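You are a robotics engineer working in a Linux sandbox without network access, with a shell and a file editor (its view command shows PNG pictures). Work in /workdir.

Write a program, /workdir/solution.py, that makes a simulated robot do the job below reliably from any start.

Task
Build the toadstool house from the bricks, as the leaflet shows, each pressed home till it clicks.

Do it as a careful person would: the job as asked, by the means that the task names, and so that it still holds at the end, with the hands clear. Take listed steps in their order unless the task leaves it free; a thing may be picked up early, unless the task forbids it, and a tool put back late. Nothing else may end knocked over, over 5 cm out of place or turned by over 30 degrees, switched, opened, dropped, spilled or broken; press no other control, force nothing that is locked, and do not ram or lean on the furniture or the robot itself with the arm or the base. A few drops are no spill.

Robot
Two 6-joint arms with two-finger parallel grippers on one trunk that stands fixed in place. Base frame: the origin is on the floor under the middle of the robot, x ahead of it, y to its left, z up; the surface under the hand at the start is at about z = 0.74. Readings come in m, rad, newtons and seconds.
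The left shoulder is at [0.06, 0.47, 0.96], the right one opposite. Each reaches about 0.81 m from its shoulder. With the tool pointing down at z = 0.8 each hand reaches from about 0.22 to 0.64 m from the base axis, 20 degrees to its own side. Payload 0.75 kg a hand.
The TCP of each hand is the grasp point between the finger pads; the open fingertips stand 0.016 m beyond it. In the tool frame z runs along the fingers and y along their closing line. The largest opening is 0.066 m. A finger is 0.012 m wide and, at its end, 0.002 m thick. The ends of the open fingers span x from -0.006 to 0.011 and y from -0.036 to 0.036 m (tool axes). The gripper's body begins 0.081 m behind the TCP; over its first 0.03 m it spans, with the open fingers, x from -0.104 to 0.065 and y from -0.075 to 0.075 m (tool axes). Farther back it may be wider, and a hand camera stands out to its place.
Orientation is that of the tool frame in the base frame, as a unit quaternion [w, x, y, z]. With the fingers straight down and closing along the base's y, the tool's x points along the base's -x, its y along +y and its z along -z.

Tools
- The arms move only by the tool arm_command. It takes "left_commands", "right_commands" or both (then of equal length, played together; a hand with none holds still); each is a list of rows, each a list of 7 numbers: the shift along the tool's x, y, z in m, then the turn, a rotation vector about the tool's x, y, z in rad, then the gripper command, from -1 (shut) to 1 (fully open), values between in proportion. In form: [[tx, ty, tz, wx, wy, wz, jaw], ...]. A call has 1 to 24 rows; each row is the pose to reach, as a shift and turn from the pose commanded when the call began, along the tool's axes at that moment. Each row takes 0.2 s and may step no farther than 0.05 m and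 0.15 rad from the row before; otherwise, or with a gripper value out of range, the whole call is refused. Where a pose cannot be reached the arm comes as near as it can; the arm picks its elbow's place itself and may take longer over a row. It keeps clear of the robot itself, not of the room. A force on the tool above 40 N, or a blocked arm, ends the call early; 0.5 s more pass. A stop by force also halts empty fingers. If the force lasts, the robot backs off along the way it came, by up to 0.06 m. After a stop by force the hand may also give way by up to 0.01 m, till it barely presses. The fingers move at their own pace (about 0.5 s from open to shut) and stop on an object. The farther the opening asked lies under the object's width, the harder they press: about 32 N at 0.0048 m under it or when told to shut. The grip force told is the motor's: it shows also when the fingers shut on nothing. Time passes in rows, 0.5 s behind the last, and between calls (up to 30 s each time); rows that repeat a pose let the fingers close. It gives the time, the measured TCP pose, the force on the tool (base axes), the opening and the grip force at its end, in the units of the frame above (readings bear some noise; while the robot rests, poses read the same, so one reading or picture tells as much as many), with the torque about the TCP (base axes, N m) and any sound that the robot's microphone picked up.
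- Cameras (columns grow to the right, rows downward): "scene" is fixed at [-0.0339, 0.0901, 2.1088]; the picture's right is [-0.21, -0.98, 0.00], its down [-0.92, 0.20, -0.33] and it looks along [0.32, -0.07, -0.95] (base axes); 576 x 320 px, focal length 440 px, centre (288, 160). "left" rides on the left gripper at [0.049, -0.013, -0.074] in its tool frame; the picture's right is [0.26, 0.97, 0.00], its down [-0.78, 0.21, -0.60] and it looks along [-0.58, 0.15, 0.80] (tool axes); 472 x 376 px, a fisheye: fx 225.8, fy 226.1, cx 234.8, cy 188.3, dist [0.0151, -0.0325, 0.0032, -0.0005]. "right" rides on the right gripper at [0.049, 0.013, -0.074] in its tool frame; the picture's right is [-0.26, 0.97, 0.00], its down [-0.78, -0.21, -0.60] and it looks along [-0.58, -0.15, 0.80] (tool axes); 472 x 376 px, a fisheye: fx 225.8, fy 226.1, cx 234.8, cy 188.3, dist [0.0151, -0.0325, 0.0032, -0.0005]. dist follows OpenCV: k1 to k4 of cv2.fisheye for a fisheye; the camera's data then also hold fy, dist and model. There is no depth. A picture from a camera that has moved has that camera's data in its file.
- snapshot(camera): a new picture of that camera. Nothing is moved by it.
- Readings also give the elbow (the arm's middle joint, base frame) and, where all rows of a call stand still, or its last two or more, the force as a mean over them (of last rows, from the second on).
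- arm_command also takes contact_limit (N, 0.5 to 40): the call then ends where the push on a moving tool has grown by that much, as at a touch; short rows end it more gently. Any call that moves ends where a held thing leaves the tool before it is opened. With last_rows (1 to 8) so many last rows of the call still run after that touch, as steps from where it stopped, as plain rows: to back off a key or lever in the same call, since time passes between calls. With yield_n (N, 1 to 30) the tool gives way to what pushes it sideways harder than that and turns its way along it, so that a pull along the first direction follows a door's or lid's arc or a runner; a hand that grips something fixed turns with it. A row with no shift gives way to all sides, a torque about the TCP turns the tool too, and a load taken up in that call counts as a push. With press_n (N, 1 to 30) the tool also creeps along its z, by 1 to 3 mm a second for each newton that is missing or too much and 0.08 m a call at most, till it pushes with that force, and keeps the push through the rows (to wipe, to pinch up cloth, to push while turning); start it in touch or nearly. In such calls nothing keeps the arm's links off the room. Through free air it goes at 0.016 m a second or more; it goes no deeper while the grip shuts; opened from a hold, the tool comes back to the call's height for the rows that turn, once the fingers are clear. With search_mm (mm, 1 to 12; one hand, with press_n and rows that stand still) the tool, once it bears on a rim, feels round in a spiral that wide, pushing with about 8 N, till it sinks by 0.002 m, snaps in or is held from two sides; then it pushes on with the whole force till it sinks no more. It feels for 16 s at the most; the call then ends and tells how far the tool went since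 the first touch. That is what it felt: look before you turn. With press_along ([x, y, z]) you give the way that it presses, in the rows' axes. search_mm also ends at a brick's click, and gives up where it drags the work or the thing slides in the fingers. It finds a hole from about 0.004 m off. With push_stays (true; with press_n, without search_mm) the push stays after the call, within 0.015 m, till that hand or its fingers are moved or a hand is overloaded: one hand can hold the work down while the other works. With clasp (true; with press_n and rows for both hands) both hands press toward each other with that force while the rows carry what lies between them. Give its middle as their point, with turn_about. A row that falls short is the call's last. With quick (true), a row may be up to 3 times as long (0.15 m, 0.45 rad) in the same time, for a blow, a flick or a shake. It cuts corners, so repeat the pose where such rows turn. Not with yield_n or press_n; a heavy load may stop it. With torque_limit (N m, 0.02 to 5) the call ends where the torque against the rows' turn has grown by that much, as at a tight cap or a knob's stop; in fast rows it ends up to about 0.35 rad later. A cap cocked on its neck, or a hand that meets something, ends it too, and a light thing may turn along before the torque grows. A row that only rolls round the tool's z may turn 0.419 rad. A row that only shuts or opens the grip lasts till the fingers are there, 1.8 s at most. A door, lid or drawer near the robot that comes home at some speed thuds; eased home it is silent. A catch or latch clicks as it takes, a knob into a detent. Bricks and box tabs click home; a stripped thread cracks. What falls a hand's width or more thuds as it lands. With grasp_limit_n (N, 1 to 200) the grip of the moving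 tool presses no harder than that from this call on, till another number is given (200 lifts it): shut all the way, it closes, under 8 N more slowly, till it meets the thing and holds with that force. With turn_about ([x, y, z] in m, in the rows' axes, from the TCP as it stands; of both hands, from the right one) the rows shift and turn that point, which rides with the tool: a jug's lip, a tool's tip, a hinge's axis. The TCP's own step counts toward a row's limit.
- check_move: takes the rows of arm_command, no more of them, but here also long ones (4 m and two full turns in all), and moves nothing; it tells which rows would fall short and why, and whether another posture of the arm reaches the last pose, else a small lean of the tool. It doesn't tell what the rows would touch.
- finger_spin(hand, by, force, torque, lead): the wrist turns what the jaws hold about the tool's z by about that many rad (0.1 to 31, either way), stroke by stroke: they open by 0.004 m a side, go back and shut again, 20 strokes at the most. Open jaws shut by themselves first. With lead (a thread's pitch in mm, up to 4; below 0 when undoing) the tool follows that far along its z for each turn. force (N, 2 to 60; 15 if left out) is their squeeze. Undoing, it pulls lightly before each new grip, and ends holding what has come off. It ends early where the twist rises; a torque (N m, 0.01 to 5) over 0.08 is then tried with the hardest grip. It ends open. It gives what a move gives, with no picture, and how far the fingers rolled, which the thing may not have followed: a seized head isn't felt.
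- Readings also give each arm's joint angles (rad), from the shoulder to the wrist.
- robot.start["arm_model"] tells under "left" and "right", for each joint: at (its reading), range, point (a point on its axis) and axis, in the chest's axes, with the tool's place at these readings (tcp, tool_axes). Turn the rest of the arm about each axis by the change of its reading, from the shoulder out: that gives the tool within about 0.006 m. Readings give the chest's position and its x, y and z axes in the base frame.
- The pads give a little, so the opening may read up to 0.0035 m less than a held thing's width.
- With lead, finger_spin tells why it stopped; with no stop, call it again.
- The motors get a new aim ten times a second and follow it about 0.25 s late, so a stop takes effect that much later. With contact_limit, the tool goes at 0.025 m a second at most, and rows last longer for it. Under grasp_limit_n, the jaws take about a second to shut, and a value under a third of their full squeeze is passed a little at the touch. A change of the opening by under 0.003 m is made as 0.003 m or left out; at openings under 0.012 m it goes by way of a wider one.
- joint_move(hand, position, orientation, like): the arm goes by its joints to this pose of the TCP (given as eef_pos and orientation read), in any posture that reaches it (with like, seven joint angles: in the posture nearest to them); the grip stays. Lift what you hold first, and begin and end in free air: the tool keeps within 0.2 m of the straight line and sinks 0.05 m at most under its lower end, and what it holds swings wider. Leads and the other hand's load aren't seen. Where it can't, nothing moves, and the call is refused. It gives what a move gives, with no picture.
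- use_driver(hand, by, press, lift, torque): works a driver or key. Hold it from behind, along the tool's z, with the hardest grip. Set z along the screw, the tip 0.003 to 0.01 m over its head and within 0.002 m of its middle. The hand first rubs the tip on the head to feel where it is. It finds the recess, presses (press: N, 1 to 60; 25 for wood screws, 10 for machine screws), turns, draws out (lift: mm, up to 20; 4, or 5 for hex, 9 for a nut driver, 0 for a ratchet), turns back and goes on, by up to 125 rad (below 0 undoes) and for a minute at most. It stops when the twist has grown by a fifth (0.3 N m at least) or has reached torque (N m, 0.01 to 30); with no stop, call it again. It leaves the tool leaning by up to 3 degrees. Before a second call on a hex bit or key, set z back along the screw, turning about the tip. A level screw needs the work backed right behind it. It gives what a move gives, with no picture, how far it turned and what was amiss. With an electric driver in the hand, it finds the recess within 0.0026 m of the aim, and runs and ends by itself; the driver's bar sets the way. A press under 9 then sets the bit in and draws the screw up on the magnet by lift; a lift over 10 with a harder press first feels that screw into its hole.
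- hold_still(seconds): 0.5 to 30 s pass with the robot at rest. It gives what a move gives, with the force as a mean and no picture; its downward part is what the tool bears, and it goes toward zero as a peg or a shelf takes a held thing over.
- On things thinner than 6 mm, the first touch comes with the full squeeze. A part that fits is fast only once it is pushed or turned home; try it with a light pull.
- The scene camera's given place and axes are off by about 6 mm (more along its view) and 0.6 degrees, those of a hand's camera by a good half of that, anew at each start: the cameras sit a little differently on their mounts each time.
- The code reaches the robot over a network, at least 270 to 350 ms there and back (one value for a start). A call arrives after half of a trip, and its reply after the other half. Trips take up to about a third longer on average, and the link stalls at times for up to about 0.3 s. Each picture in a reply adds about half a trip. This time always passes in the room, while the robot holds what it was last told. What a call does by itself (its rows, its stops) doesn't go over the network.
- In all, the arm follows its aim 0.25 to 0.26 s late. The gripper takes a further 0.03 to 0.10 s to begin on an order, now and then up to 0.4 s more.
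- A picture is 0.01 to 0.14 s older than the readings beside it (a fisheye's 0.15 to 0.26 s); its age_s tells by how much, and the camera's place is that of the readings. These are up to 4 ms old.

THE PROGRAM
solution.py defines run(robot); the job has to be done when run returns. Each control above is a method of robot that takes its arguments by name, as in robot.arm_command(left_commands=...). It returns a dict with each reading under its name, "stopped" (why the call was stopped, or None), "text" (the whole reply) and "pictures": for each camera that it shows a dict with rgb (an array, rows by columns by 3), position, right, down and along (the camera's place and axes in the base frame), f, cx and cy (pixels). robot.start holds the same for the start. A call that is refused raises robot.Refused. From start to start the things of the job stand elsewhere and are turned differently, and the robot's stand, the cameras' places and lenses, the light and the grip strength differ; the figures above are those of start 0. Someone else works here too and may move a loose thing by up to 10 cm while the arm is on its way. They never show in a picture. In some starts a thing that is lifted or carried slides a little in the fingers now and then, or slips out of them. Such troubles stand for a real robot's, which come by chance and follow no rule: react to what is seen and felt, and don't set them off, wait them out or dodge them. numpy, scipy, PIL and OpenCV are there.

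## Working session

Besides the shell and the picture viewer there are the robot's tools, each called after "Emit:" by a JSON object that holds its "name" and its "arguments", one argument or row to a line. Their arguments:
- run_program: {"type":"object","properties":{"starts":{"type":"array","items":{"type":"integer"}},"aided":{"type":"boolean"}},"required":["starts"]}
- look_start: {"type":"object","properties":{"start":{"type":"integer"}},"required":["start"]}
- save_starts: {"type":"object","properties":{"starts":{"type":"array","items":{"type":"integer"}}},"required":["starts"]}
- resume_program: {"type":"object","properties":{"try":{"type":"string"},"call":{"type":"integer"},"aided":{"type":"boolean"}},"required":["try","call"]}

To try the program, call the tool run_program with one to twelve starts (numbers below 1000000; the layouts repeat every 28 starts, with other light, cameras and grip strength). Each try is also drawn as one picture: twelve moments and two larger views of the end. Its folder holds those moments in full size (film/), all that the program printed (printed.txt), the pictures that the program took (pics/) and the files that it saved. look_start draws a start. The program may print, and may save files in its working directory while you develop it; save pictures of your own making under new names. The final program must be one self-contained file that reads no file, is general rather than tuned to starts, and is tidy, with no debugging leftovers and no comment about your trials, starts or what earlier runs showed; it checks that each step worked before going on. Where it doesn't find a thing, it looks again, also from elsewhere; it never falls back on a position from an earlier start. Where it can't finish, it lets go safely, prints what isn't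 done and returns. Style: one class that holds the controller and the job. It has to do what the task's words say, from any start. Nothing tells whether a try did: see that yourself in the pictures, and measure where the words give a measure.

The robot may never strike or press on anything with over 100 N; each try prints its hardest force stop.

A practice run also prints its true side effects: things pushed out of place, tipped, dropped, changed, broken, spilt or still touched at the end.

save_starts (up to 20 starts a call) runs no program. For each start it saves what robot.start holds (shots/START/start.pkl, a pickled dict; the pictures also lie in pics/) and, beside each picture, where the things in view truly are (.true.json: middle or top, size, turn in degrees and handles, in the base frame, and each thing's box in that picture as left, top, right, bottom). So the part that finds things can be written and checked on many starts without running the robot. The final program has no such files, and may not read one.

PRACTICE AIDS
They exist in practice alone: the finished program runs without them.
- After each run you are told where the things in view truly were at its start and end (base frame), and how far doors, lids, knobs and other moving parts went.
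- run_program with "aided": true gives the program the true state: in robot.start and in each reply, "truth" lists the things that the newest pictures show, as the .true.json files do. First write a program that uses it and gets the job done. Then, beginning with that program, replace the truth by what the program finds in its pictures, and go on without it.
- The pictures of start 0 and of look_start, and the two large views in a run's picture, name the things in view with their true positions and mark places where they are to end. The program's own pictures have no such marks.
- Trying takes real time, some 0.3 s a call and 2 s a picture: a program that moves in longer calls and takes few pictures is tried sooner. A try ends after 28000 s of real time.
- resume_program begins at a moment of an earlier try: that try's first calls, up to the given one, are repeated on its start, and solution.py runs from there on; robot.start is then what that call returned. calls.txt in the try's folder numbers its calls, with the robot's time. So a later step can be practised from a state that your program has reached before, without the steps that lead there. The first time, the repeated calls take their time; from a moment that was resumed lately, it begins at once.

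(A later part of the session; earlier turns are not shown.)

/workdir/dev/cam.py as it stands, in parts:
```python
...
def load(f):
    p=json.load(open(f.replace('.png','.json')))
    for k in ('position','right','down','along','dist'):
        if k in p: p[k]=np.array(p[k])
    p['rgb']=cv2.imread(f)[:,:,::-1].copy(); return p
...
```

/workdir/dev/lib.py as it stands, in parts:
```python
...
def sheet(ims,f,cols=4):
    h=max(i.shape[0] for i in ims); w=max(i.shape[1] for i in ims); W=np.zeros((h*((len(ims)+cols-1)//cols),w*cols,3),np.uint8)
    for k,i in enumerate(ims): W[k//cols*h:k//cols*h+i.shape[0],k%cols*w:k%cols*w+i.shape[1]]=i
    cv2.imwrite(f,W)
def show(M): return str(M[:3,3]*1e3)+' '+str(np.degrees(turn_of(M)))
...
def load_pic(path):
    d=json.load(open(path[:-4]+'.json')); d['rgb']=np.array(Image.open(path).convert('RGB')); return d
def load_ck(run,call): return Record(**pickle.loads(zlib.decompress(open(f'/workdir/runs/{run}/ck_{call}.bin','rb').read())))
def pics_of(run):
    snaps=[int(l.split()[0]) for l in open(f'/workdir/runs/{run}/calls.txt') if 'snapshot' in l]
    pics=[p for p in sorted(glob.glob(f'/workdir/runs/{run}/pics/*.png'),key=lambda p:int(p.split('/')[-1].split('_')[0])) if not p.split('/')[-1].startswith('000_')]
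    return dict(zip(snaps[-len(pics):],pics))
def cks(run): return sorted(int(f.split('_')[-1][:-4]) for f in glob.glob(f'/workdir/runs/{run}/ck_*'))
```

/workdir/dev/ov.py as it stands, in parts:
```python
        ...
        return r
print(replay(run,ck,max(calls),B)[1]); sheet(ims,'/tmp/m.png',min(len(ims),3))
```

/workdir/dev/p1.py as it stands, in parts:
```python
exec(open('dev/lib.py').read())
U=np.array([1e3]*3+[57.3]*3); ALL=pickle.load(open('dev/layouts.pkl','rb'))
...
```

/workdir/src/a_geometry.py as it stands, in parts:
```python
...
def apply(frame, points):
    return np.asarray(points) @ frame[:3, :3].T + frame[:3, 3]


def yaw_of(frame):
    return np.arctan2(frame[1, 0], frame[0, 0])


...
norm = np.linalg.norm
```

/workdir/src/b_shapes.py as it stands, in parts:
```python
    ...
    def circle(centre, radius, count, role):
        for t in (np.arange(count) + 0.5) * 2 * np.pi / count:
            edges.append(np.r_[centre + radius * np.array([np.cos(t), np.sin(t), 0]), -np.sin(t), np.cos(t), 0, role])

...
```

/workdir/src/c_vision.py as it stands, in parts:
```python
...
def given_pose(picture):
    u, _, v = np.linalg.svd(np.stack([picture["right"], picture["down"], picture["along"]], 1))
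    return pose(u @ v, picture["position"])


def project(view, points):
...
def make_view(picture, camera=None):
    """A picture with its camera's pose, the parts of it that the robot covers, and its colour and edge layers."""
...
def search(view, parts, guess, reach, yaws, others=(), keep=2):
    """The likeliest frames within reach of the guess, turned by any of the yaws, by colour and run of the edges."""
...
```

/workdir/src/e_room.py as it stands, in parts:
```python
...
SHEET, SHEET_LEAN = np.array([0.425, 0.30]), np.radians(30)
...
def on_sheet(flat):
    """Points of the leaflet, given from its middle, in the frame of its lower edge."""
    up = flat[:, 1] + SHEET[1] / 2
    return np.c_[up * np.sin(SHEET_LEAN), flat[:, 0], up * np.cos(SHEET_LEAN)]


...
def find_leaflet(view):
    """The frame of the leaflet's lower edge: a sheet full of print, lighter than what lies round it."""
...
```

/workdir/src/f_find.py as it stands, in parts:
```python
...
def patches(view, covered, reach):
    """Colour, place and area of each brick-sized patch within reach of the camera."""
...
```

```bash
cd /workdir; grep -n "MAP\|examine white\|forget white" runs/036_start77/trace.txt | cut -c1-260 | head -60; echo; grep -n "MAP\|examine white\|forget white" runs/036_start67/trace.txt | cut -c1-260 | head -70
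```

```text
18:17| examine white [368. -20.] [('2x2', 158, 0.55, 0.92), ('slope', 137, 0.58, 0.91)]
26:19| examine white [339.5 291.9] []
40:28| examine white [ 450.4 -181.7] [('2x2', 147, 0.72, 0.99), ('slope', 129, 0.67, 0.99)]
44:30| examine white [384.2 -80.6] [('2x2', 192, 0.77, 0.94), ('slope', 146, 0.67, 0.92)]
48:30| examine white [305.6  50.4] [('slope', -8, 0.2, 0.28), ('2x2', -32, 0.16, 0.25)]
49:30| examine white [ 445.  -183.8] [('2x2', 175, 0.66, 0.9), ('slope', 130, 0.57, 0.87)]
60:32| examine white [302.1 -72.7] [('2x2', 33, 0.47, 0.37), ('slope', 32, 0.47, 0.37)]
61:37| examine white [778.9 251. ] [('slope', 2, 0.42, 0.2), ('2x2', -27, 0.23, 0.2), ('arch', -133, 0.23, 0.29)]
71:47| examine white [342. 290.] [('slope', 124, 0.66, 0.91), ('2x2', 99, 0.44, 0.82)]
72:49| examine white [301.8 331.7] [('slope', -30, 0.15, 0.23), ('2x2', -64, 0.15, 0.13)]
73:49| examine white [335.6 289. ] [('slope', 106, 0.49, 0.82), ('2x2', 58, 0.34, 0.78)]
75:49| examine white [388.2 376.6] [('slope', -59, 0.03, 0.11), ('2x2', -93, 0.03, 0.09)]
77:51| examine white [301.3 249.3] [('slope', -40, 0.22, 0.04), ('2x2', -74, 0.17, 0.03)]
82:59| examine white [309.2 639.7] [('2x2', -27, 0.23, 0.1), ('slope', -36, 0.17, 0.09)]
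84:61| examine white [313.3 648.1] [('slope', -29, 0.17, 0.23), ('2x2', -55, 0.18, 0.22)]
106:97| examine white [298.3 585. ] []
107:97| examine white [302.1 351. ] [('slope', -41, 0.16, 0.1), ('2x2', -69, 0.18, 0.06)]
108:101| MAP [('gbase', [632, 117]), ('wslope', [337, 289]), ('rslope', [340, -286]), ('rslope', [403, -261]), ('w2x2', [446, -183]), ('y2x2', [366, -189]), ('w2x2', [385, -80]), ('rflat', [497, 441]), ('rslope', [517, 315]), ('r2x2', [389, 133]), ('w2x2', [38
119:117| examine white [776.6 208.2] [('slope', -6, 0.22, 0.35), ('2x2', -22, 0.25, 0.24), ('arch', -96, 0.15, 0.36)]
120:117| examine white [754.1  63.4] [('slope', -13, 0.25, 0.27), ('2x2', -59, 0.18, 0.16), ('arch', -85, 0.22, 0.26)]
137:136| examine white [384.6 -21.3] [('2x2', 177, 0.66, 0.93), ('slope', 140, 0.61, 0.9), ('arch', 42, 0.29, 0.67)]
175:171| examine white [384.  -79.2] [('2x2', 199, 0.84, 0.83), ('slope', 148, 0.73, 0.82), ('arch', -26, 0.29, 0.25)]
280:282| examine white [754.6  91.9] [('2x2', 8, 0.19, 0.22), ('slope', 2, 0.22, 0.23), ('arch', -158, 0.2, 0.19)]
281:282| examine white [779.  247.8] [('slope', 2, 0.34, 0.24), ('2x2', -23, 0.22, 0.24), ('arch', -116, 0.23, 0.34)]
318:324| examine white [765.4 238.6] [('2x2', 21, 0.35, 0.07), ('slope', -32, 0.25, 0.02)]
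319:326| examine white [794.8 254.4] [('slope', 0, 0.26, 0.37), ('2x2', -39, 0.2, 0.31)]
326:338| examine white [297.3 175.8] []
341:346| examine white [332.4 194.1] [('slope', -60, 0.04, 0.1), ('2x2', -91, 0.04, 0.1), ('arch', -212, 0.06, 0.29)]
343:356| examine white [312.7 640.9] [('slope', -9, 0.29, 0.24), ('2x2', -41, 0.24, 0.24)]
344:356| examine white [399.7 647. ] [('slope', -54, 0.1, 0.1), ('2x2', -79, 0.11, 0.1)]
347:371| MAP [('gbase', [516, 221]), ('wslope', [336, 289]), ('rslope', [340, -286]), ('rslope', [402, -260]), ('w2x2', [445, -183]), ('rflat', [496, 440]), ('r2x2', [388, 133]), ('bround', [432, 212]), ('oround', [491, 88]), ('r2x4', [575, -41]), ('r2x4', [48
354:381| examine white [754.5  91. ] [('slope', 10, 0.27, 0.26), ('2x2', 6, 0.18, 0.21), ('arch', -125, 0.14, 0.17)]
355:381| examine white [779.7 249. ] [('slope', 4, 0.34, 0.24), ('2x2', -22, 0.23, 0.25), ('arch', -117, 0.22, 0.34)]
369:404| examine white [ 304.5 -258.4] [('slope', -40, 0.19, 0.08), ('2x2', -72, 0.13, 0.07)]
387:428| examine white [491.8 345.6] [('slope', -34, 0.11, -0.01), ('2x2', -71, 0.07, 0.04)]
409:450| examine white [310.3 340.3] [('slope', -42, 0.2, 0.05), ('2x2', -80, 0.12, 0.06)]
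410:452| examine white [304.5 647.3] [('slope', -19, 0.29, 0.15), ('2x2', -49, 0.25, 0.16)]
411:452| examine white [394.3 652.4] [('slope', -48, 0.11, 0.11), ('2x2', -79, 0.1, 0.1)]
412:454| examine white [306.5 641.5] [('slope', -26, 0.26, 0.13), ('2x2', -48, 0.19, 0.24)]
416:462| examine white [781.7 245.1] [('2x2', 5, 0.27, 0.34), ('slope', 2, 0.29, 0.37), ('arch', -100, 0.23, 0.43)]
417:473| MAP [('gbase', [516, 221]), ('wslope', [335, 288]), ('rslope', [340, -286]), ('rslope', [402, -261]), ('w2x2', [445, -183]), ('rflat', [496, 440]), ('r2x2', [388, 133]), ('bround', [432, 212]), ('oround', [491, 88]), ('r2x4', [575, -41]), ('r2x4', [48
424:483| examine white [754.8  93.3] [('slope', 8, 0.31, 0.19), ('2x2', -33, 0.21, 0.18), ('arch', -160, 0.18, 0.22)]
425:483| examine white [781.5 252.9] [('slope', -4, 0.29, 0.3), ('2x2', -13, 0.25, 0.25), ('arch', -116, 0.24, 0.36)]
435:496| examine white [309.6 -16. ] [('slope', 1, 0.25, 0.21), ('2x2', -14, 0.21, 0.22)]
453:521| examine white [522.9 307.7] [('slope', -14, 0.2, 0.14), ('2x2', -69, 0.22, -0.01)]
465:531| examine white [298.4 329.8] [('slope', -29, 0.2, 0.12), ('2x2', -60, 0.18, 0.12)]
484:555| examine white [781.4 243. ] [('slope', 17, 0.27, 0.42), ('2x2', -30, 0.16, 0.38), ('arch', -44, 0.2, 0.32)]
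485:559| examine white [309.  645.5] [('slope', -26, 0.17, 0.26), ('2x2', -57, 0.13, 0.24)]
486:561| examine white [302.5 347.1] [('slope', -42, 0.25, -0.0), ('2x2', -76, 0.19, -0.01)]
487:561| examine white [388.6 383.4] []
488:561| examine white [324.6 638.4] [('slope', -20, 0.12, 0.39), ('2x2', -34, 0.11, 0.33), ('arch', -108, 0.25, 0.31)]
490:576| MAP [('gbase', [516, 221]), ('wslope', [336, 288]), ('rslope', [340, -286]), ('rslope', [402, -261]), ('w2x2', [445, -183]), ('rflat', [496, 440]), ('r2x2', [388, 133]), ('bround', [432, 212]), ('oround', [491, 88]), ('r2x4', [575, -41]), ('r2x4', [48
497:586| examine white [753.6 110.9] [('slope', -2, 0.18, 0.25), ('2x2', -6, 0.18, 0.19)]
498:586| examine white [779.9 252.1] [('slope', -8, 0.28, 0.29), ('2x2', -21, 0.25, 0.25), ('arch', -123, 0.24, 0.36)]
534:632| examine white [437.4 396. ] [('slope', -49, 0.07, 0.07), ('2x2', -51, 0.11, 0.22)]
549:644| examine white [787.2 250.3] [('slope', -17, 0.31, 0.13), ('2x2', -29, 0.27, 0.12), ('arch', -141, 0.2, 0.37)]
552:650| examine white [318.6 644.6] [('slope', -21, 0.21, 0.25), ('2x2', -47, 0.22, 0.24)]
555:654| examine white [299.  341.8] [('slope', -48, 0.13, 0.09), ('2x2', -79, 0.13, 0.03)]
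556:654| examine white [385.9 341.9] [('slope', -53, 0.04, 0.1), ('2x2', -84, 0.05, 0.07)]
557:656| examine white [325.8 631.7] [('slope', -21, 0.14, 0.35), ('2x2', -60, 0.13, 0.24), ('arch', -130, 0.2, 0.42)]

11:17| examine white [363.6  56.6] [('slope', 166, 0.84, 0.92), ('2x2', 128, 0.64, 0.9)]
19:17| examine white [311.3 -70.3] [('2x2', 172, 0.74, 0.99), ('slope', 148, 0.66, 0.99)]
44:30| examine white [310.1 -76.4] [('slope', 68, 0.54, 0.32), ('2x2', 33, 0.35, 0.51), ('arch', 21, 0.38, 0.4)]
49:30| examine white [ 304.1 -151.3] [('2x2', 172, 0.86, 0.9), ('slope', 150, 0.77, 0.88)]
53:32| examine white [ 298.5 -153.3] [('2x2', 218, 0.87, 0.95), ('slope', 173, 0.82, 0.95), ('arch', -4, 0.27, 0.48)]
57:32| examine white [ 334.2 -305.7] [('2x2', 202, 0.85, 0.93), ('slope', 155, 0.77, 0.9)]
66:34| examine white [ 449.1 -279.7] [('arch', 326, 0.71, 0.95), ('2x2', 91, 0.51, 0.33), ('slope', 49, 0.44, 0.47)]
82:53| examine white [244.1 602.1] []
83:55| examine white [245.6 591.5] [('slope', -30, 0.3, 0.05), ('2x2', -61, 0.25, 0.05)]
85:57| examine white [252.1 591.9] []
122:106| examine white [ 716.6 -225.5] [('slope', -13, 0.25, 0.2), ('2x2', -31, 0.12, 0.22)]
123:108| examine white [ 754.2 -215.8] [('slope', -15, 0.27, 0.21), ('2x2', -57, 0.15, 0.2), ('arch', -84, 0.17, 0.39)]
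124:115| MAP [('gbase', [517, 31]), ('warch', [450, -273]), ('r2x4', [494, -159]), ('w2x2', [339, -300]), ('rslope', [421, -145]), ('w2x2', [303, -148]), ('rslope', [407, 441]), ('r2x4', [493, 370]), ('oround', [395, 250]), ('r2x2', [301, 167]), ('rslope', [26
141:140| examine white [ 302.6 -147.5] [('2x2', 215, 0.9, 0.89), ('slope', 149, 0.7, 0.87), ('arch', 25, 0.41, 0.42)]
171:173| examine white [ 339.1 -299.7] [('2x2', 204, 0.86, 0.84), ('slope', 149, 0.73, 0.83), ('arch', -88, 0.15, 0.43)]
263:277| examine white [ 450.  -273.3] [('arch', 391, 0.9, 0.89), ('2x2', 153, 0.73, 0.57), ('slope', 113, 0.67, 0.57)]
271:290| examine white [ 232.5 -192.5] [('slope', 62, 0.42, 0.73), ('2x2', 33, 0.32, 0.72)]
324:353| examine white [ 202.9 -166. ] [('slope', 12, 0.35, 0.36), ('2x2', -17, 0.28, 0.43)]
345:382| examine white [255.3 592.7] [('slope', -43, 0.2, 0.02), ('2x2', -72, 0.19, 0.03)]
392:442| examine white [ 777.4 -231. ] [('slope', 22, 0.36, 0.46), ('2x2', -31, 0.19, 0.43), ('arch', -176, 0.1, 0.38)]
396:465| MAP [('gbase', [496, 242]), ('wslope', [228, -206]), ('rslope', [420, -145]), ('rslope', [405, 440]), ('oround', [394, 250]), ('r2x2', [301, 168]), ('rslope', [264, 47]), ('wslope', [325, -66]), ('bround', [379, 193]), ('r2x2', [402, 130]), ('wslope',
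398:473| examine white [244.1 598.1] []
399:475| examine white [249.4 596.4] [('slope', -32, 0.26, 0.06), ('2x2', -63, 0.23, 0.07)]
446:516| examine white [ 227.7 -206.1] [('slope', -21, 0.33, -0.01), ('2x2', -42, 0.26, 0.01), ('arch', -169, 0.16, 0.01)]
447:516| forget white slope
453:553| examine white [786. 164.] [('slope', -34, 0.13, 0.22), ('2x2', -68, 0.1, 0.21), ('arch', -169, 0.15, 0.43)]
454:561| MAP [('gbase', [496, 242]), ('rslope', [420, -145]), ('rslope', [405, 440]), ('oround', [394, 250]), ('r2x2', [301, 168]), ('rslope', [264, 47]), ('wslope', [325, -66]), ('bround', [379, 192]), ('r2x2', [401, 130]), ('wslope', [370, 67]), ('rflat', [3
456:571| examine white [245.6 590.6] [('slope', -35, 0.26, 0.04), ('2x2', -70, 0.2, 0.04)]
513:644| examine white [ 764.1 -223.8] [('slope', -12, 0.24, 0.27), ('2x2', -33, 0.13, 0.29), ('arch', -77, 0.17, 0.39)]
521:671| MAP [('gbase', [496, 242]), ('rslope', [420, -145]), ('rslope', [405, 440]), ('oround', [394, 250]), ('r2x2', [301, 167]), ('rslope', [264, 47]), ('wslope', [325, -66]), ('bround', [379, 192]), ('r2x2', [401, 130]), ('wslope', [370, 67]), ('rflat', [3
523:679| examine white [244.1 598.1] []
526:683| examine white [254.  592.2] [('slope', -43, 0.2, 0.03), ('2x2', -73, 0.19, 0.03)]
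573:739| examine white [ 779.  -230.6] [('slope', 26, 0.39, 0.46), ('2x2', -30, 0.21, 0.38)]
579:772| MAP [('gbase', [496, 242]), ('wslope', [793, -226]), ('rslope', [420, -145]), ('rslope', [405, 440]), ('oround', [394, 250]), ('r2x2', [301, 168]), ('rslope', [264, 47]), ('wslope', [325, -66]), ('bround', [379, 192]), ('r2x2', [401, 130]), ('wslope',
581:780| examine white [244.1 598.1] []
582:782| examine white [249.1 596.8] [('slope', -30, 0.28, 0.06), ('2x2', -63, 0.23, 0.06)]
611:809| examine white [246.8 145.7] [('slope', -35, 0.21, 0.06), ('2x2', -38, 0.2, 0.07)]
621:823| examine white [ 792.3 -225.4] [('slope', 30, 0.36, 0.51), ('2x2', -19, 0.18, 0.44), ('arch', -164, 0.15, 0.23)]
622:823| forget white slope
638:850| examine white [785.5 163.9] [('slope', -39, 0.12, 0.18), ('2x2', -68, 0.1, 0.19), ('arch', -163, 0.14, 0.44)]
639:879| MAP [('gbase', [496, 242]), ('rslope', [420, -145]), ('rslope', [405, 440]), ('oround', [394, 250]), ('r2x2', [301, 167]), ('rslope', [264, 47]), ('wslope', [325, -66]), ('bround', [379, 192]), ('r2x2', [401, 130]), ('wslope', [370, 67]), ('rflat', [3
641:887| examine white [244.1 598.1] []
642:889| examine white [245.4 590.7] [('slope', -34, 0.27, 0.04), ('2x2', -69, 0.21, 0.04)]
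701:958| examine white [ 766.8 -223.1] [('slope', -14, 0.24, 0.23), ('2x2', -47, 0.13, 0.32), ('arch', -68, 0.11, 0.45)]
704:983| MAP [('gbase', [496, 242]), ('rslope', [420, -145]), ('rslope', [405, 440]), ('oround', [394, 250]), ('r2x2', [301, 167]), ('rslope', [264, 47]), ('wslope', [325, -66]), ('bround', [379, 192]), ('r2x2', [401, 130]), ('wslope', [370, 67]), ('rflat', [3
```

```bash
cd /workdir; export OMP_NUM_THREADS=1 OPENBLAS_NUM_THREADS=1; cat > /tmp/t.py <<'EOF'
exec(open('dev/lib.py').read())
run='036_start77'; P=pics_of(run); ims=[]
pt=np.array([0.596,-0.182,0.75])
L=[]
for c,p in P.items():
    pic=load_pic(p); cam=given_pose(pic); d=norm(pt-cam[:3,3])
    if 'scene' in p and not ims or ('scene' not in p and d<0.33 and c<380):
        v=make_view(pic); uv=project(v,pt)
        if not(0<uv[0]<v.image.shape[1] and 0<uv[1]<v.image.shape[0]): continue
        found=[(q.colour,(q.place[:2]*1e3).round(),round(q.area*1e6)) for q in patches(v,np.zeros_like(v.clear),9) if norm(q.place-pt)<0.07]
        print(c,p.split('/')[-1],'%.2f'%d,uv,v.table,found)
        if len(ims)<8:
            im=pic['rgb'][:,:,::-1].copy(); cv2.circle(im,tuple(uv.astype(int).tolist()),3,(255,0,255),-1)
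            ims+= [im, np.dstack([(128+600*v.pale).clip(0,255).astype(np.uint8)]*3)]
sheet(ims,'/tmp/m.png',4)
EOF
python /tmp/t.py
```

```text
13 016_scene.png 0.79 [413.4 225.3] [187.2 168.5 129.7] [('white', array([ 600., -166.]), 3472)]
26 033_right.png 0.25 [96.1 87.9] [179.4 166.1 130.8] [('white', array([ 593., -191.]), 3728)]
28 036_right.png 0.31 [ 71.4 138.7] [195.  181.2 143. ] [('white', array([ 593., -194.]), 3808)]
66 084_right.png 0.21 [78.9 61.1] [188.2 173.8 137.9] [('white', array([ 595., -189.]), 3376)]
68 087_right.png 0.27 [247.3 186.6] [163.8 150.8 116.9] [('white', array([ 592., -189.]), 3056)]
70 089_right.png 0.31 [226.2 221.8] [166.1 152.7 118.1] [('white', array([ 592., -193.]), 3232)]
244 283_right.png 0.29 [ 42.8 229.7] [172.7 158.9 124.5] [('white', array([ 574., -206.]), 976)]
287 328_right.png 0.20 [191.   21.2] [185.8 172.9 136.2] [('white', array([ 613., -187.]), 2016)]
289 331_right.png 0.24 [185.5 101.2] [183.  170.5 134.8] [('white', array([ 595., -190.]), 3232)]
291 333_right.png 0.27 [182.2 177. ] [171.1 157.7 123. ] [('white', array([ 587., -189.]), 2640)]
311 354_right.png 0.27 [84.2 19.3] [188.3 174.7 139. ] [('white', array([ 613., -187.]), 2176)]
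```

View /tmp/m.png

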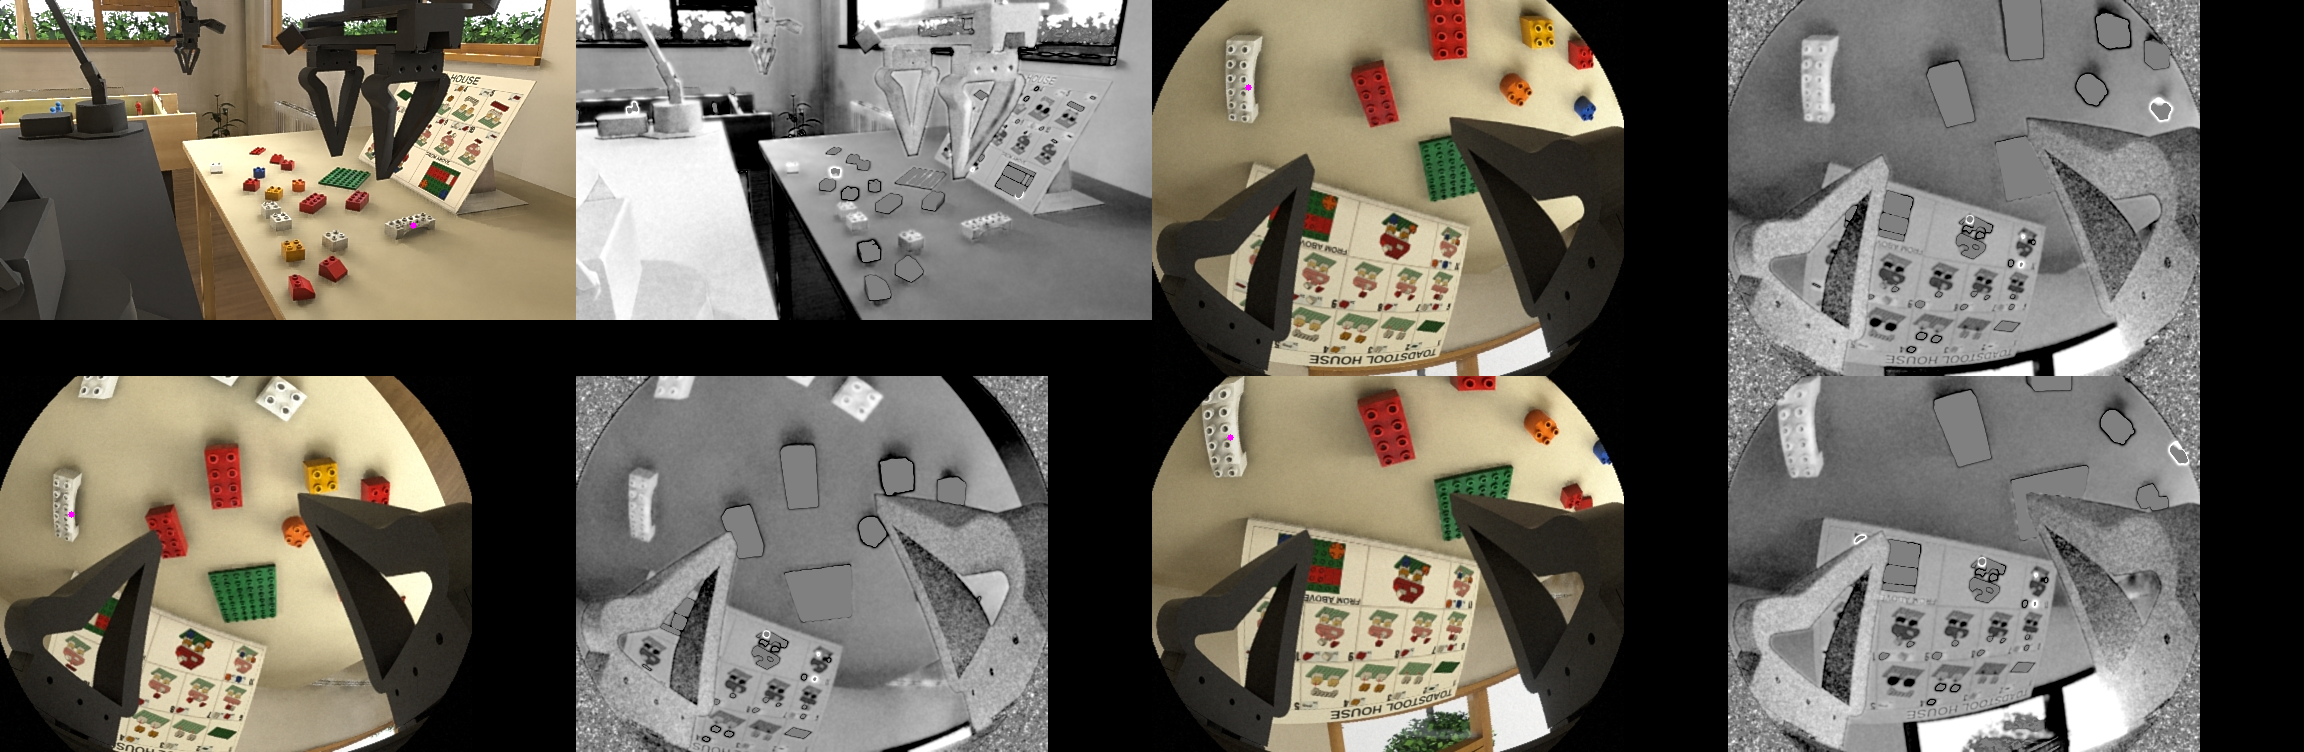

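```bash
cd /workdir; export OMP_NUM_THREADS=1 OPENBLAS_NUM_THREADS=1; cat > /tmp/t.py <<'EOF'
exec(open('dev/lib.py').read())
run='036_start77'; P=pics_of(run); ims=[]
b=load_ck(run,cks(run)[1]); print(show(b.leaflet))
for p in [f'runs/{run}/pics/000_scene.png']+[p for p in P.values() if 'scene' in p][:3]:
    pic=load_pic(p); v=make_view(pic); L=find_leaflet(v); print(p,None if L is None else show(L), given_pose(pic)[:3,3]*1e3)
    im=cv2.resize(pic['rgb'][:,:,::-1],None,fx=1.5,fy=1.5)
    for F,col in((b.leaflet,(255,0,255)),(L,(255,255,0))):
        if F is not None: cv2.polylines(im,[(1.5*project(v,apply(F,on_sheet(np.array([[-1,-1],[1,-1],[1,1],[-1,1]])*SHEET/2)))).astype(np.int32)],True,col,1)
    ims.append(im)
sheet(ims,'/tmp/m.png',2)
EOF
python /tmp/t.py; ls shots | wc -l
```

```text
[ 604. -141.  740.] [  0.    0.  -42.7]
runs/036_start77/pics/000_scene.png [ 591. -139.  740.] [  0.    0.  -42.9] [ 137.7 -729.  1081.4]
/workdir/runs/036_start77/pics/016_scene.png [ 591. -139.  740.] [  0.    0.  -42.9] [ 137.7 -729.  1081.4]
/workdir/runs/036_start77/pics/127_scene.png [ 591. -139.  740.] [  0.    0.  -42.9] [ 137.7 -729.  1081.4]
/workdir/runs/036_start77/pics/319_scene.png [ 591. -139.  740.] [  0.    0.  -42.9] [ 137.7 -729.  1081.4]
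40
```

View /tmp/m.png

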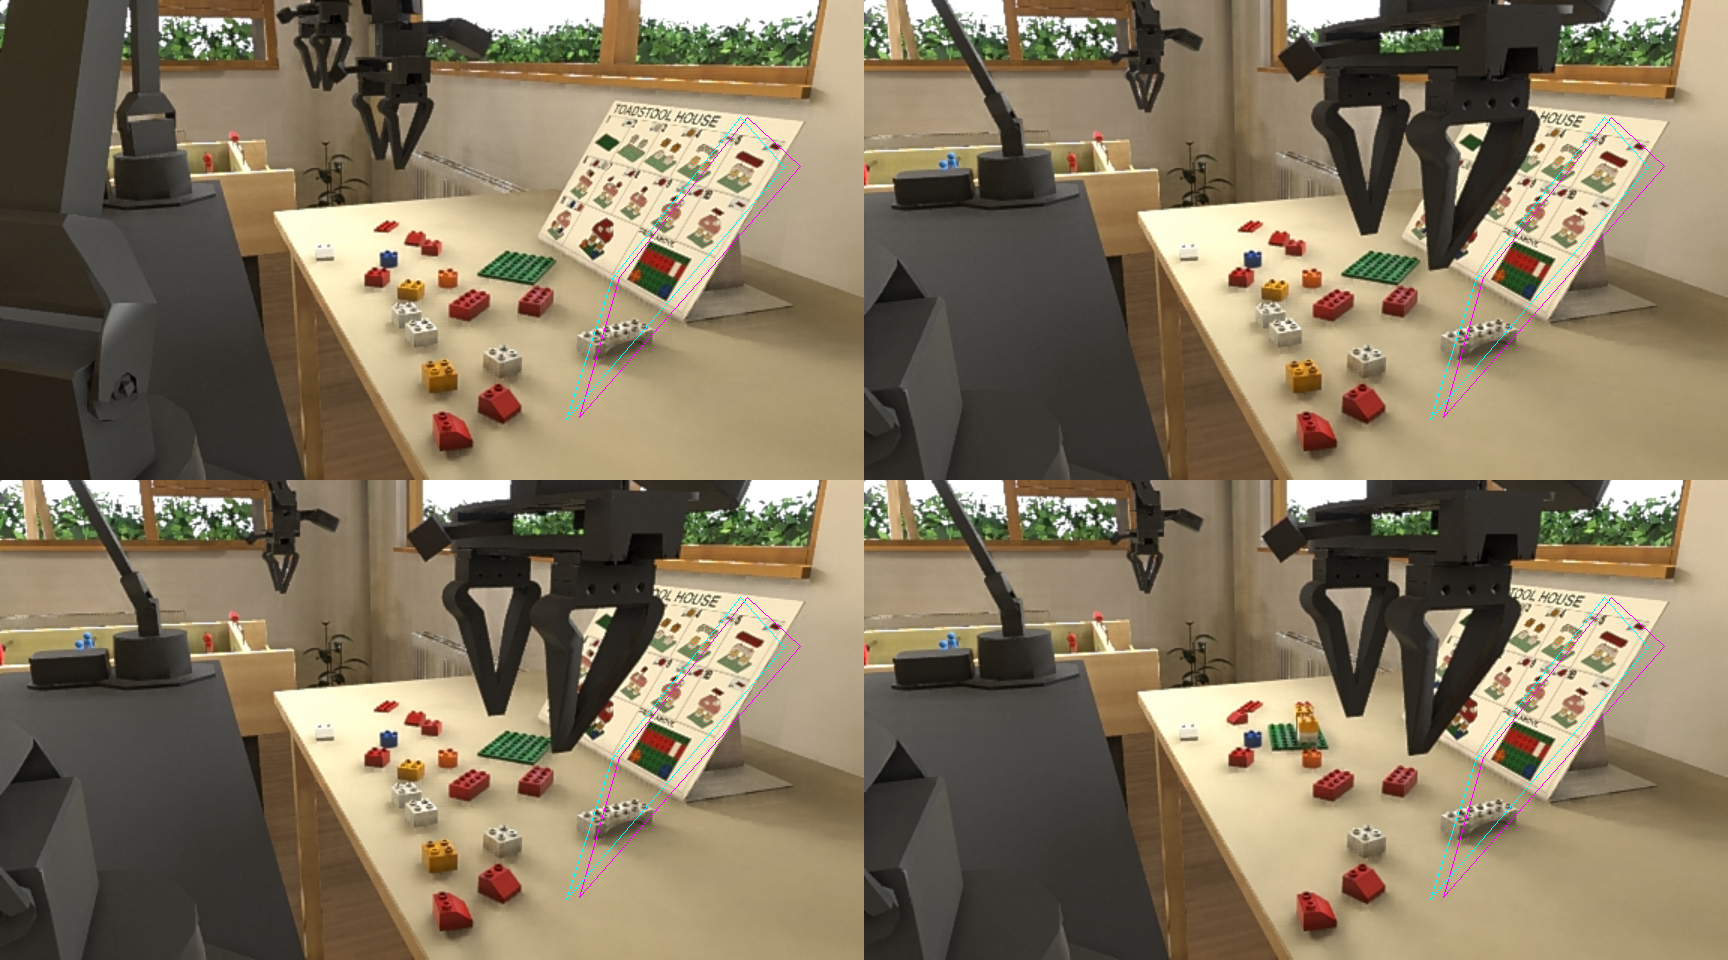

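Emit:
{"name": "save_starts", "arguments": {
  "starts": [2000,2001,2002,2003,2004,2005,2006,2007,2008,2009,2010,2011,2012,2013,2014,2015,2016,2017,2018,2019]
}}

```text
shots/2000: start.pkl, pics/000_scene.true.json, pics/000_right.true.json, pics/000_left.true.json
shots/2001: start.pkl, pics/000_scene.true.json, pics/000_right.true.json, pics/000_left.true.json
shots/2002: start.pkl, pics/000_scene.true.json, pics/000_right.true.json, pics/000_left.true.json
shots/2003: start.pkl, pics/000_scene.true.json, pics/000_right.true.json, pics/000_left.true.json
shots/2004: start.pkl, pics/000_scene.true.json, pics/000_right.true.json, pics/000_left.true.json
shots/2005: start.pkl, pics/000_scene.true.json, pics/000_right.true.json, pics/000_left.true.json
shots/2006: start.pkl, pics/000_scene.true.json, pics/000_right.true.json, pics/000_left.true.json
shots/2007: start.pkl, pics/000_scene.true.json, pics/000_right.true.json, pics/000_left.true.json
shots/2008: start.pkl, pics/000_scene.true.json, pics/000_right.true.json, pics/000_left.true.json
shots/2009: start.pkl, pics/000_scene.true.json, pics/000_right.true.json, pics/000_left.true.json
shots/2010: start.pkl, pics/000_scene.true.json, pics/000_right.true.json, pics/000_left.true.json
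shots/2011: start.pkl, pics/000_scene.true.json, pics/000_right.true.json, pics/000_left.true.json
shots/2012: start.pkl, pics/000_scene.true.json, pics/000_right.true.json, pics/000_left.true.json
shots/2013: start.pkl, pics/000_scene.true.json, pics/000_right.true.json, pics/000_left.true.json
shots/2014: start.pkl, pics/000_scene.true.json, pics/000_right.true.json, pics/000_left.true.json
shots/2015: start.pkl, pics/000_scene.true.json, pics/000_right.true.json, pics/000_left.true.json
shots/2016: start.pkl, pics/000_scene.true.json, pics/000_right.true.json, pics/000_left.true.json
shots/2017: start.pkl, pics/000_scene.true.json, pics/000_right.true.json, pics/000_left.true.json
shots/2018: start.pkl, pics/000_scene.true.json, pics/000_right.true.json, pics/000_left.true.json
shots/2019: start.pkl, pics/000_scene.true.json, pics/000_right.true.json, pics/000_left.true.json
```

```bash
cd /workdir; ls shots | tr '\n' ' '; ls shots/2000 shots/2000/pics; python - <<'EOF'
import json
T=json.load(open('shots/2000/pics/000_scene.true.json'))
print(type(T)); L=T if isinstance(T,list) else T.get('things',T)
for t in L:
    if 'leaf' in str(t): print(t)
EOF
```

```text
0 1 10 11 12 13 14 15 16 17 18 19 2 20 2000 2001 2002 2003 2004 2005 2006 2007 2008 2009 2010 2011 2012 2013 2014 2015 2016 2017 2018 2019 21 22 23 24 25 26 27 3 4 5 6 7 8 9 900001 900002 900003 900004 900005 900006 900007 900008 900009 900010 900011 900012 shots/2000:
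pics
start.pkl

shots/2000/pics:
000_left.json
000_left.png
000_left.true.json
000_right.json
000_right.png
000_right.true.json
000_scene.json
000_scene.png
000_scene.true.json
<class 'dict'>
```

Emit:
{"name": "save_starts", "arguments": {
  "starts": [2020,2021,2022,2023,2024,2025,2026,2027,2028,2029,2030,2031,2032,2033,2034,2035,2036,2037,2038,2039]
}}

```text
shots/2020: start.pkl, pics/000_scene.true.json, pics/000_right.true.json, pics/000_left.true.json
shots/2021: start.pkl, pics/000_scene.true.json, pics/000_right.true.json, pics/000_left.true.json
shots/2022: start.pkl, pics/000_scene.true.json, pics/000_right.true.json, pics/000_left.true.json
shots/2023: start.pkl, pics/000_scene.true.json, pics/000_right.true.json, pics/000_left.true.json
shots/2024: start.pkl, pics/000_scene.true.json, pics/000_right.true.json, pics/000_left.true.json
shots/2025: start.pkl, pics/000_scene.true.json, pics/000_right.true.json, pics/000_left.true.json
shots/2026: start.pkl, pics/000_scene.true.json, pics/000_right.true.json, pics/000_left.true.json
shots/2027: start.pkl, pics/000_scene.true.json, pics/000_right.true.json, pics/000_left.true.json
shots/2028: start.pkl, pics/000_scene.true.json, pics/000_right.true.json, pics/000_left.true.json
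shots/2029: start.pkl, pics/000_scene.true.json, pics/000_right.true.json, pics/000_left.true.json
shots/2030: start.pkl, pics/000_scene.true.json, pics/000_right.true.json, pics/000_left.true.json
shots/2031: start.pkl, pics/000_scene.true.json, pics/000_right.true.json, pics/000_left.true.json
shots/2032: start.pkl, pics/000_scene.true.json, pics/000_right.true.json, pics/000_left.true.json
shots/2033: start.pkl, pics/000_scene.true.json, pics/000_right.true.json, pics/000_left.true.json
shots/2034: start.pkl, pics/000_scene.true.json, pics/000_right.true.json, pics/000_left.true.json
shots/2035: start.pkl, pics/000_scene.true.json, pics/000_right.true.json, pics/000_left.true.json
shots/2036: start.pkl, pics/000_scene.true.json, pics/000_right.true.json, pics/000_left.true.json
shots/2037: start.pkl, pics/000_scene.true.json, pics/000_right.true.json, pics/000_left.true.json
shots/2038: start.pkl, pics/000_scene.true.json, pics/000_right.true.json, pics/000_left.true.json
shots/2039: start.pkl, pics/000_scene.true.json, pics/000_right.true.json, pics/000_left.true.json
```

Emit:
{"name": "save_starts", "arguments": {
  "starts": [2040,2041,2042,2043,2044,2045,2046,2047,2048,2049,2050,2051,2052,2053,2054,2055,2056,2057,2058,2059]
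}}

```text
shots/2040: start.pkl, pics/000_scene.true.json, pics/000_right.true.json, pics/000_left.true.json
shots/2041: start.pkl, pics/000_scene.true.json, pics/000_right.true.json, pics/000_left.true.json
shots/2042: start.pkl, pics/000_scene.true.json, pics/000_right.true.json, pics/000_left.true.json
shots/2043: start.pkl, pics/000_scene.true.json, pics/000_right.true.json, pics/000_left.true.json
shots/2044: start.pkl, pics/000_scene.true.json, pics/000_right.true.json, pics/000_left.true.json
shots/2045: start.pkl, pics/000_scene.true.json, pics/000_right.true.json, pics/000_left.true.json
shots/2046: start.pkl, pics/000_scene.true.json, pics/000_right.true.json, pics/000_left.true.json
shots/2047: start.pkl, pics/000_scene.true.json, pics/000_right.true.json, pics/000_left.true.json
shots/2048: start.pkl, pics/000_scene.true.json, pics/000_right.true.json, pics/000_left.true.json
shots/2049: start.pkl, pics/000_scene.true.json, pics/000_right.true.json, pics/000_left.true.json
shots/2050: start.pkl, pics/000_scene.true.json, pics/000_right.true.json, pics/000_left.true.json
shots/2051: start.pkl, pics/000_scene.true.json, pics/000_right.true.json, pics/000_left.true.json
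shots/2052: start.pkl, pics/000_scene.true.json, pics/000_right.true.json, pics/000_left.true.json
shots/2053: start.pkl, pics/000_scene.true.json, pics/000_right.true.json, pics/000_left.true.json
shots/2054: start.pkl, pics/000_scene.true.json, pics/000_right.true.json, pics/000_left.true.json
shots/2055: start.pkl, pics/000_scene.true.json, pics/000_right.true.json, pics/000_left.true.json
shots/2056: start.pkl, pics/000_scene.true.json, pics/000_right.true.json, pics/000_left.true.json
shots/2057: start.pkl, pics/000_scene.true.json, pics/000_right.true.json, pics/000_left.true.json
shots/2058: start.pkl, pics/000_scene.true.json, pics/000_right.true.json, pics/000_left.true.json
shots/2059: start.pkl, pics/000_scene.true.json, pics/000_right.true.json, pics/000_left.true.json
```

```bash
cd /workdir; python - <<'EOF'
import json,glob,numpy as np
T=json.load(open('shots/2000/pics/000_scene.true.json'))
print(T.keys()); 
for k,v in T.items():
    if isinstance(v,list): print(k,len(v),[t['name'] for t in v][-3:]); print(v[-1])
import re
R={}
for f in glob.glob('shots/*/pics/000_scene.json')+glob.glob('runs/0[1-9]*/pics/000_scene.json'):
    st=int(re.search(r'(?:shots/|start)(\d+)',f).group(1)); d=json.load(open(f)); R[st]=(np.round(d['position'],2).tolist(),round(d['f']))
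for lay in (21,18,3,7):
    print(lay,[(s,R[s]) for s in sorted(R) if s%28==lay])
print(sorted((round(v[0][2],1)) for v in R.values()))
EOF
grep -n leaflet dev/*.py | cut -c1-170 | head
```

```text
dict_keys(['time_s', 'things'])
things 16 ['red two-by-two sloped brick', 'white two-by-two sloped brick', 'red two-by-four building plate']
{'name': 'red two-by-four building plate', 'centre': [0.572, 0.337, 0.745], 'size': [0.064, 0.032, 0.011], 'yaw': 124.0, 'tilt': 0, 'foot_top_z': [0.74, 0.751], 'box': [198, 246, 214, 268]}
21 [(21, ([0.3, -0.05, 1.78], 331)), (49, ([0.13, 0.16, 1.74], 364)), (77, ([0.14, -0.73, 1.08], 402)), (2009, ([0.14, 0.31, 2.09], 440)), (2037, ([0.13, -0.12, 2.09], 440))]
18 [(18, ([0.31, -0.16, 1.76], 324)), (46, ([0.3, 0.12, 1.8], 418)), (74, ([0.25, -0.07, 1.77], 388)), (102, ([0.27, 0.42, 1.75], 268)), (2006, ([0.25, 0.35, 1.77], 292)), (2034, ([0.25, 0.29, 1.78], 298))]
3 [(3, ([0.22, 0.05, 1.77], 376)), (31, ([0.06, 0.01, 2.09], 440)), (59, ([0.14, -0.11, 1.73], 348)), (2019, ([0.14, 0.14, 1.74], 440)), (2047, ([0.31, 0.79, 1.91], 440)), (900007, ([0.17, 0.01, 1.76], 377))]
7 [(7, ([0.32, -0.17, 1.78], 276)), (35, ([0.16, -0.26, 2.1], 440)), (63, ([0.22, 0.01, 1.79], 325)), (2023, ([-0.05, -0.15, 2.06], 440)), (2051, ([0.21, -0.16, 1.77], 372)), (900011, ([0.17, 0.22, 1.76], 291))]
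[1.1, 1.4, 1.4, 1.4, 1.4, 1.4, 1.5, 1.5, 1.5, 1.6, 1.6, 1.6, 1.6, 1.6, 1.7, 1.7, 1.7, 1.7, 1.7, 1.7, 1.7, 1.7, 1.7, 1.7, 1.8, 1.8, 1.8, 1.8, 1.8, 1.8, 1.8, 1.8, 1.8, 1.8, 1.8, 1.8, 1.8, 1.8, 1.8, 1.8, 1.8, 1.8, 1.8, 1.8, 1.8, 1.8, 1.8, 1.8, 1.8, 1.8, 1.8, 1.8, 1.8, 1.8, 1.8, 1.8, 1.8, 1.8, 1.8, 1.8, 1.8, 1.8, 1.8, 1.8, 1.8, 1.8, 1.8, 1.8, 1.8, 1.8, 1.8, 1.8, 1.8, 1.8, 1.8, 1.8, 1.8, 1.8, 1.8, 1.8, 1.8, 1.8, 1.8, 1.8, 1.8, 1.8, 1.8, 1.8, 1.8, 1.8, 1.8, 1.8, 1.8, 1.8, 1.8, 1.9, 1.9, 1.9, 2.0, 2.0, 2.0, 2.0, 2.0, 2.1, 2.1, 2.1, 2.1, 2.1, 2.1, 2.1, 2.1, 2.1, 2.1, 2.1, 2.1, 2.1, 2.1, 2.1, 2.1, 2.1, 2.1, 2.1, 2.1, 2.1, 2.1, 2.1, 2.1, 2.1, 2.1, 2.1, 2.1, 2.1, 2.1, 2.1, 2.1, 2.1, 2.1, 2.1, 2.1, 2.1, 2.1, 2.1, 2.1, 2.1, 2.1, 2.2, 2.2, 2.2, 2.2, 2.2]
dev/e4.py:7:    s.leaflet=find_leaflet(make_view(pic)); s.ground=ground_with(s.leaflet)
dev/lib.py:21:KIND={'base plate':'base','two-by-two brick':'2x2','two-by-four brick':'2x4','building plate':'flat','sloped':'slope','arch':'arch','round':'round','leaflet
dev/p1.py:20:    b.leaflet=find_leaflet(make_view(start['pictures']['scene'])); b.ground=ground_with(b.leaflet); T=list(ALL[st]); rng=np.random.default_rng(st)
dev/s3.py:7:    b.leaflet=find_leaflet(make_view(log[0]['pic']))
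```

```bash
cd /workdir; export OMP_NUM_THREADS=1 OPENBLAS_NUM_THREADS=1; cat > dev/lf.py <<'EOF'
exec(open('dev/lib.py').read())
import re,multiprocessing as mp
F={}
for f in sorted(glob.glob('shots/*/pics/000_scene.png')): F[(int(f.split('/')[1]),0)]=f
for d in sorted(glob.glob('runs/0[1-9]*_start*')):
    s=sorted([p for p in glob.glob(d+'/pics/*_scene.png') if '/000_' not in p],key=lambda p:int(p.split('/')[-1].split('_')[0]))
    if s: F[(int(d.split('start')[1]),1)]=s[0]
def one(k):
    pic=load_pic(F[k]); t=time.time(); L=find_leaflet(make_view(pic)); return k,(None if L is None else np.r_[L[:2,3]*1e3,np.degrees(yaw_of(L))]),time.time()-t
if __name__=='__main__':
    with mp.Pool(2) as p: R=p.map(one,sorted(F))
    print(len(R),'t %.1f'%np.mean([r[2] for r in R]))
    E=[]
    for lay in range(28):
        V=[(k,v) for k,v,_ in R if k[0]%28==lay]; m=np.median([v for k,v in V if v is not None],0)
        E+=[v-m for k,v in V if v is not None]
        bad=[(k,None if v is None else (v-m).round()) for k,v in V if v is None or (np.abs(v-m)>(35,35,4)).any()]
        if len(sys.argv)>1 or bad: print(lay,m,len(V),bad)
    print('median abs',np.median(np.abs(E),0),'95%',np.percentile(np.abs(E),95,axis=0))
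EOF
timeout 570 python dev/lf.py v
```

```text
178 t 0.8
0 [703. 120. -13.] 7 []
1 [682.  -10.   -0.4] 7 []
2 [682.  -66.    4.8] 7 []
3 [672. 110. -16.] 7 []
4 [736.  124.  -14.3] 7 []
5 [654.   75.    1.9] 7 []
6 [675.  103.   -7.2] 7 []
7 [708.  120.    8.3] 7 []
8 [687.  -21.  -21.6] 7 []
9 [683.5 -28.   -6.3] 6 []
10 [658.5 120.5   9.5] 6 [((38, 1), array([ 6., 34., -7.])), ((2026, 0), array([-40.,  -8.,   1.]))]
11 [643.  -21.   -7.3] 6 []
12 [722.  -60.   -7.5] 7 [((2000, 0), array([-7., 50.,  2.]))]
13 [700.  -77.   -1.9] 7 []
14 [670.  113.    6.2] 7 []
15 [650.   10.    0.1] 7 [((2003, 0), array([ 0., 40.,  1.])), ((2059, 0), array([32.,  0., -7.]))]
16 [600.  -33.5   3.5] 6 [((16, 1), array([59., 34.,  6.])), ((72, 1), array([ 31., -20.,  -5.])), ((2004, 0), array([-39.,  15.,   3.]))]
17 [693.  105.   13.1] 5 []
18 [717.  115.    1.4] 7 []
19 [740.   65.   13.4] 5 []
20 [678.  128.   16.8] 5 []
21 [735.   47.   -4.2] 6 [((77, 1), array([-144., -186.,  -39.]))]
22 [698.  -22.   10.5] 5 [((2010, 0), array([ 117., -101.,   23.]))]
23 [703.  221.  -11.1] 5 []
24 [787.  -99.    5.2] 7 []
25 [643.5  99.   -7.7] 6 [((2013, 0), array([8., 1., 9.]))]
26 [662.5 -80.    3.4] 6 []
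27 [717.5  50.  -17.2] 6 []
median abs [5.  5.  0.4] 95% [25.9 24.3  2.2]
```

```bash
cd /workdir; export OMP_NUM_THREADS=1 OPENBLAS_NUM_THREADS=1; cat > dev/lfv.py <<'EOF'
exec(open('dev/lf.py').read().split("if __name__")[0])
ims=[]
for a in sys.argv[1:]:
    k=tuple(map(int,a.split(':'))); pic=load_pic(F[k]); v=make_view(pic); L=find_leaflet(v); im=pic['rgb'][:,:,::-1].copy()
    if L is not None: cv2.polylines(im,[project(v,apply(L,on_sheet(np.array([[-1,-1],[1,-1],[1,1],[-1,1]])*SHEET/2))).round().astype(np.int32)],True,(255,0,255),1)
    cv2.putText(im,a,(2,12),0,0.5,(0,255,255),1); ims.append(im)
sheet(ims,'/tmp/m.png',3)
EOF
python dev/lfv.py 2010:0 16:1 2013:0 38:1 2059:0 2000:0 2004:0 72:1 2026:0
```

```text
(no output)
```

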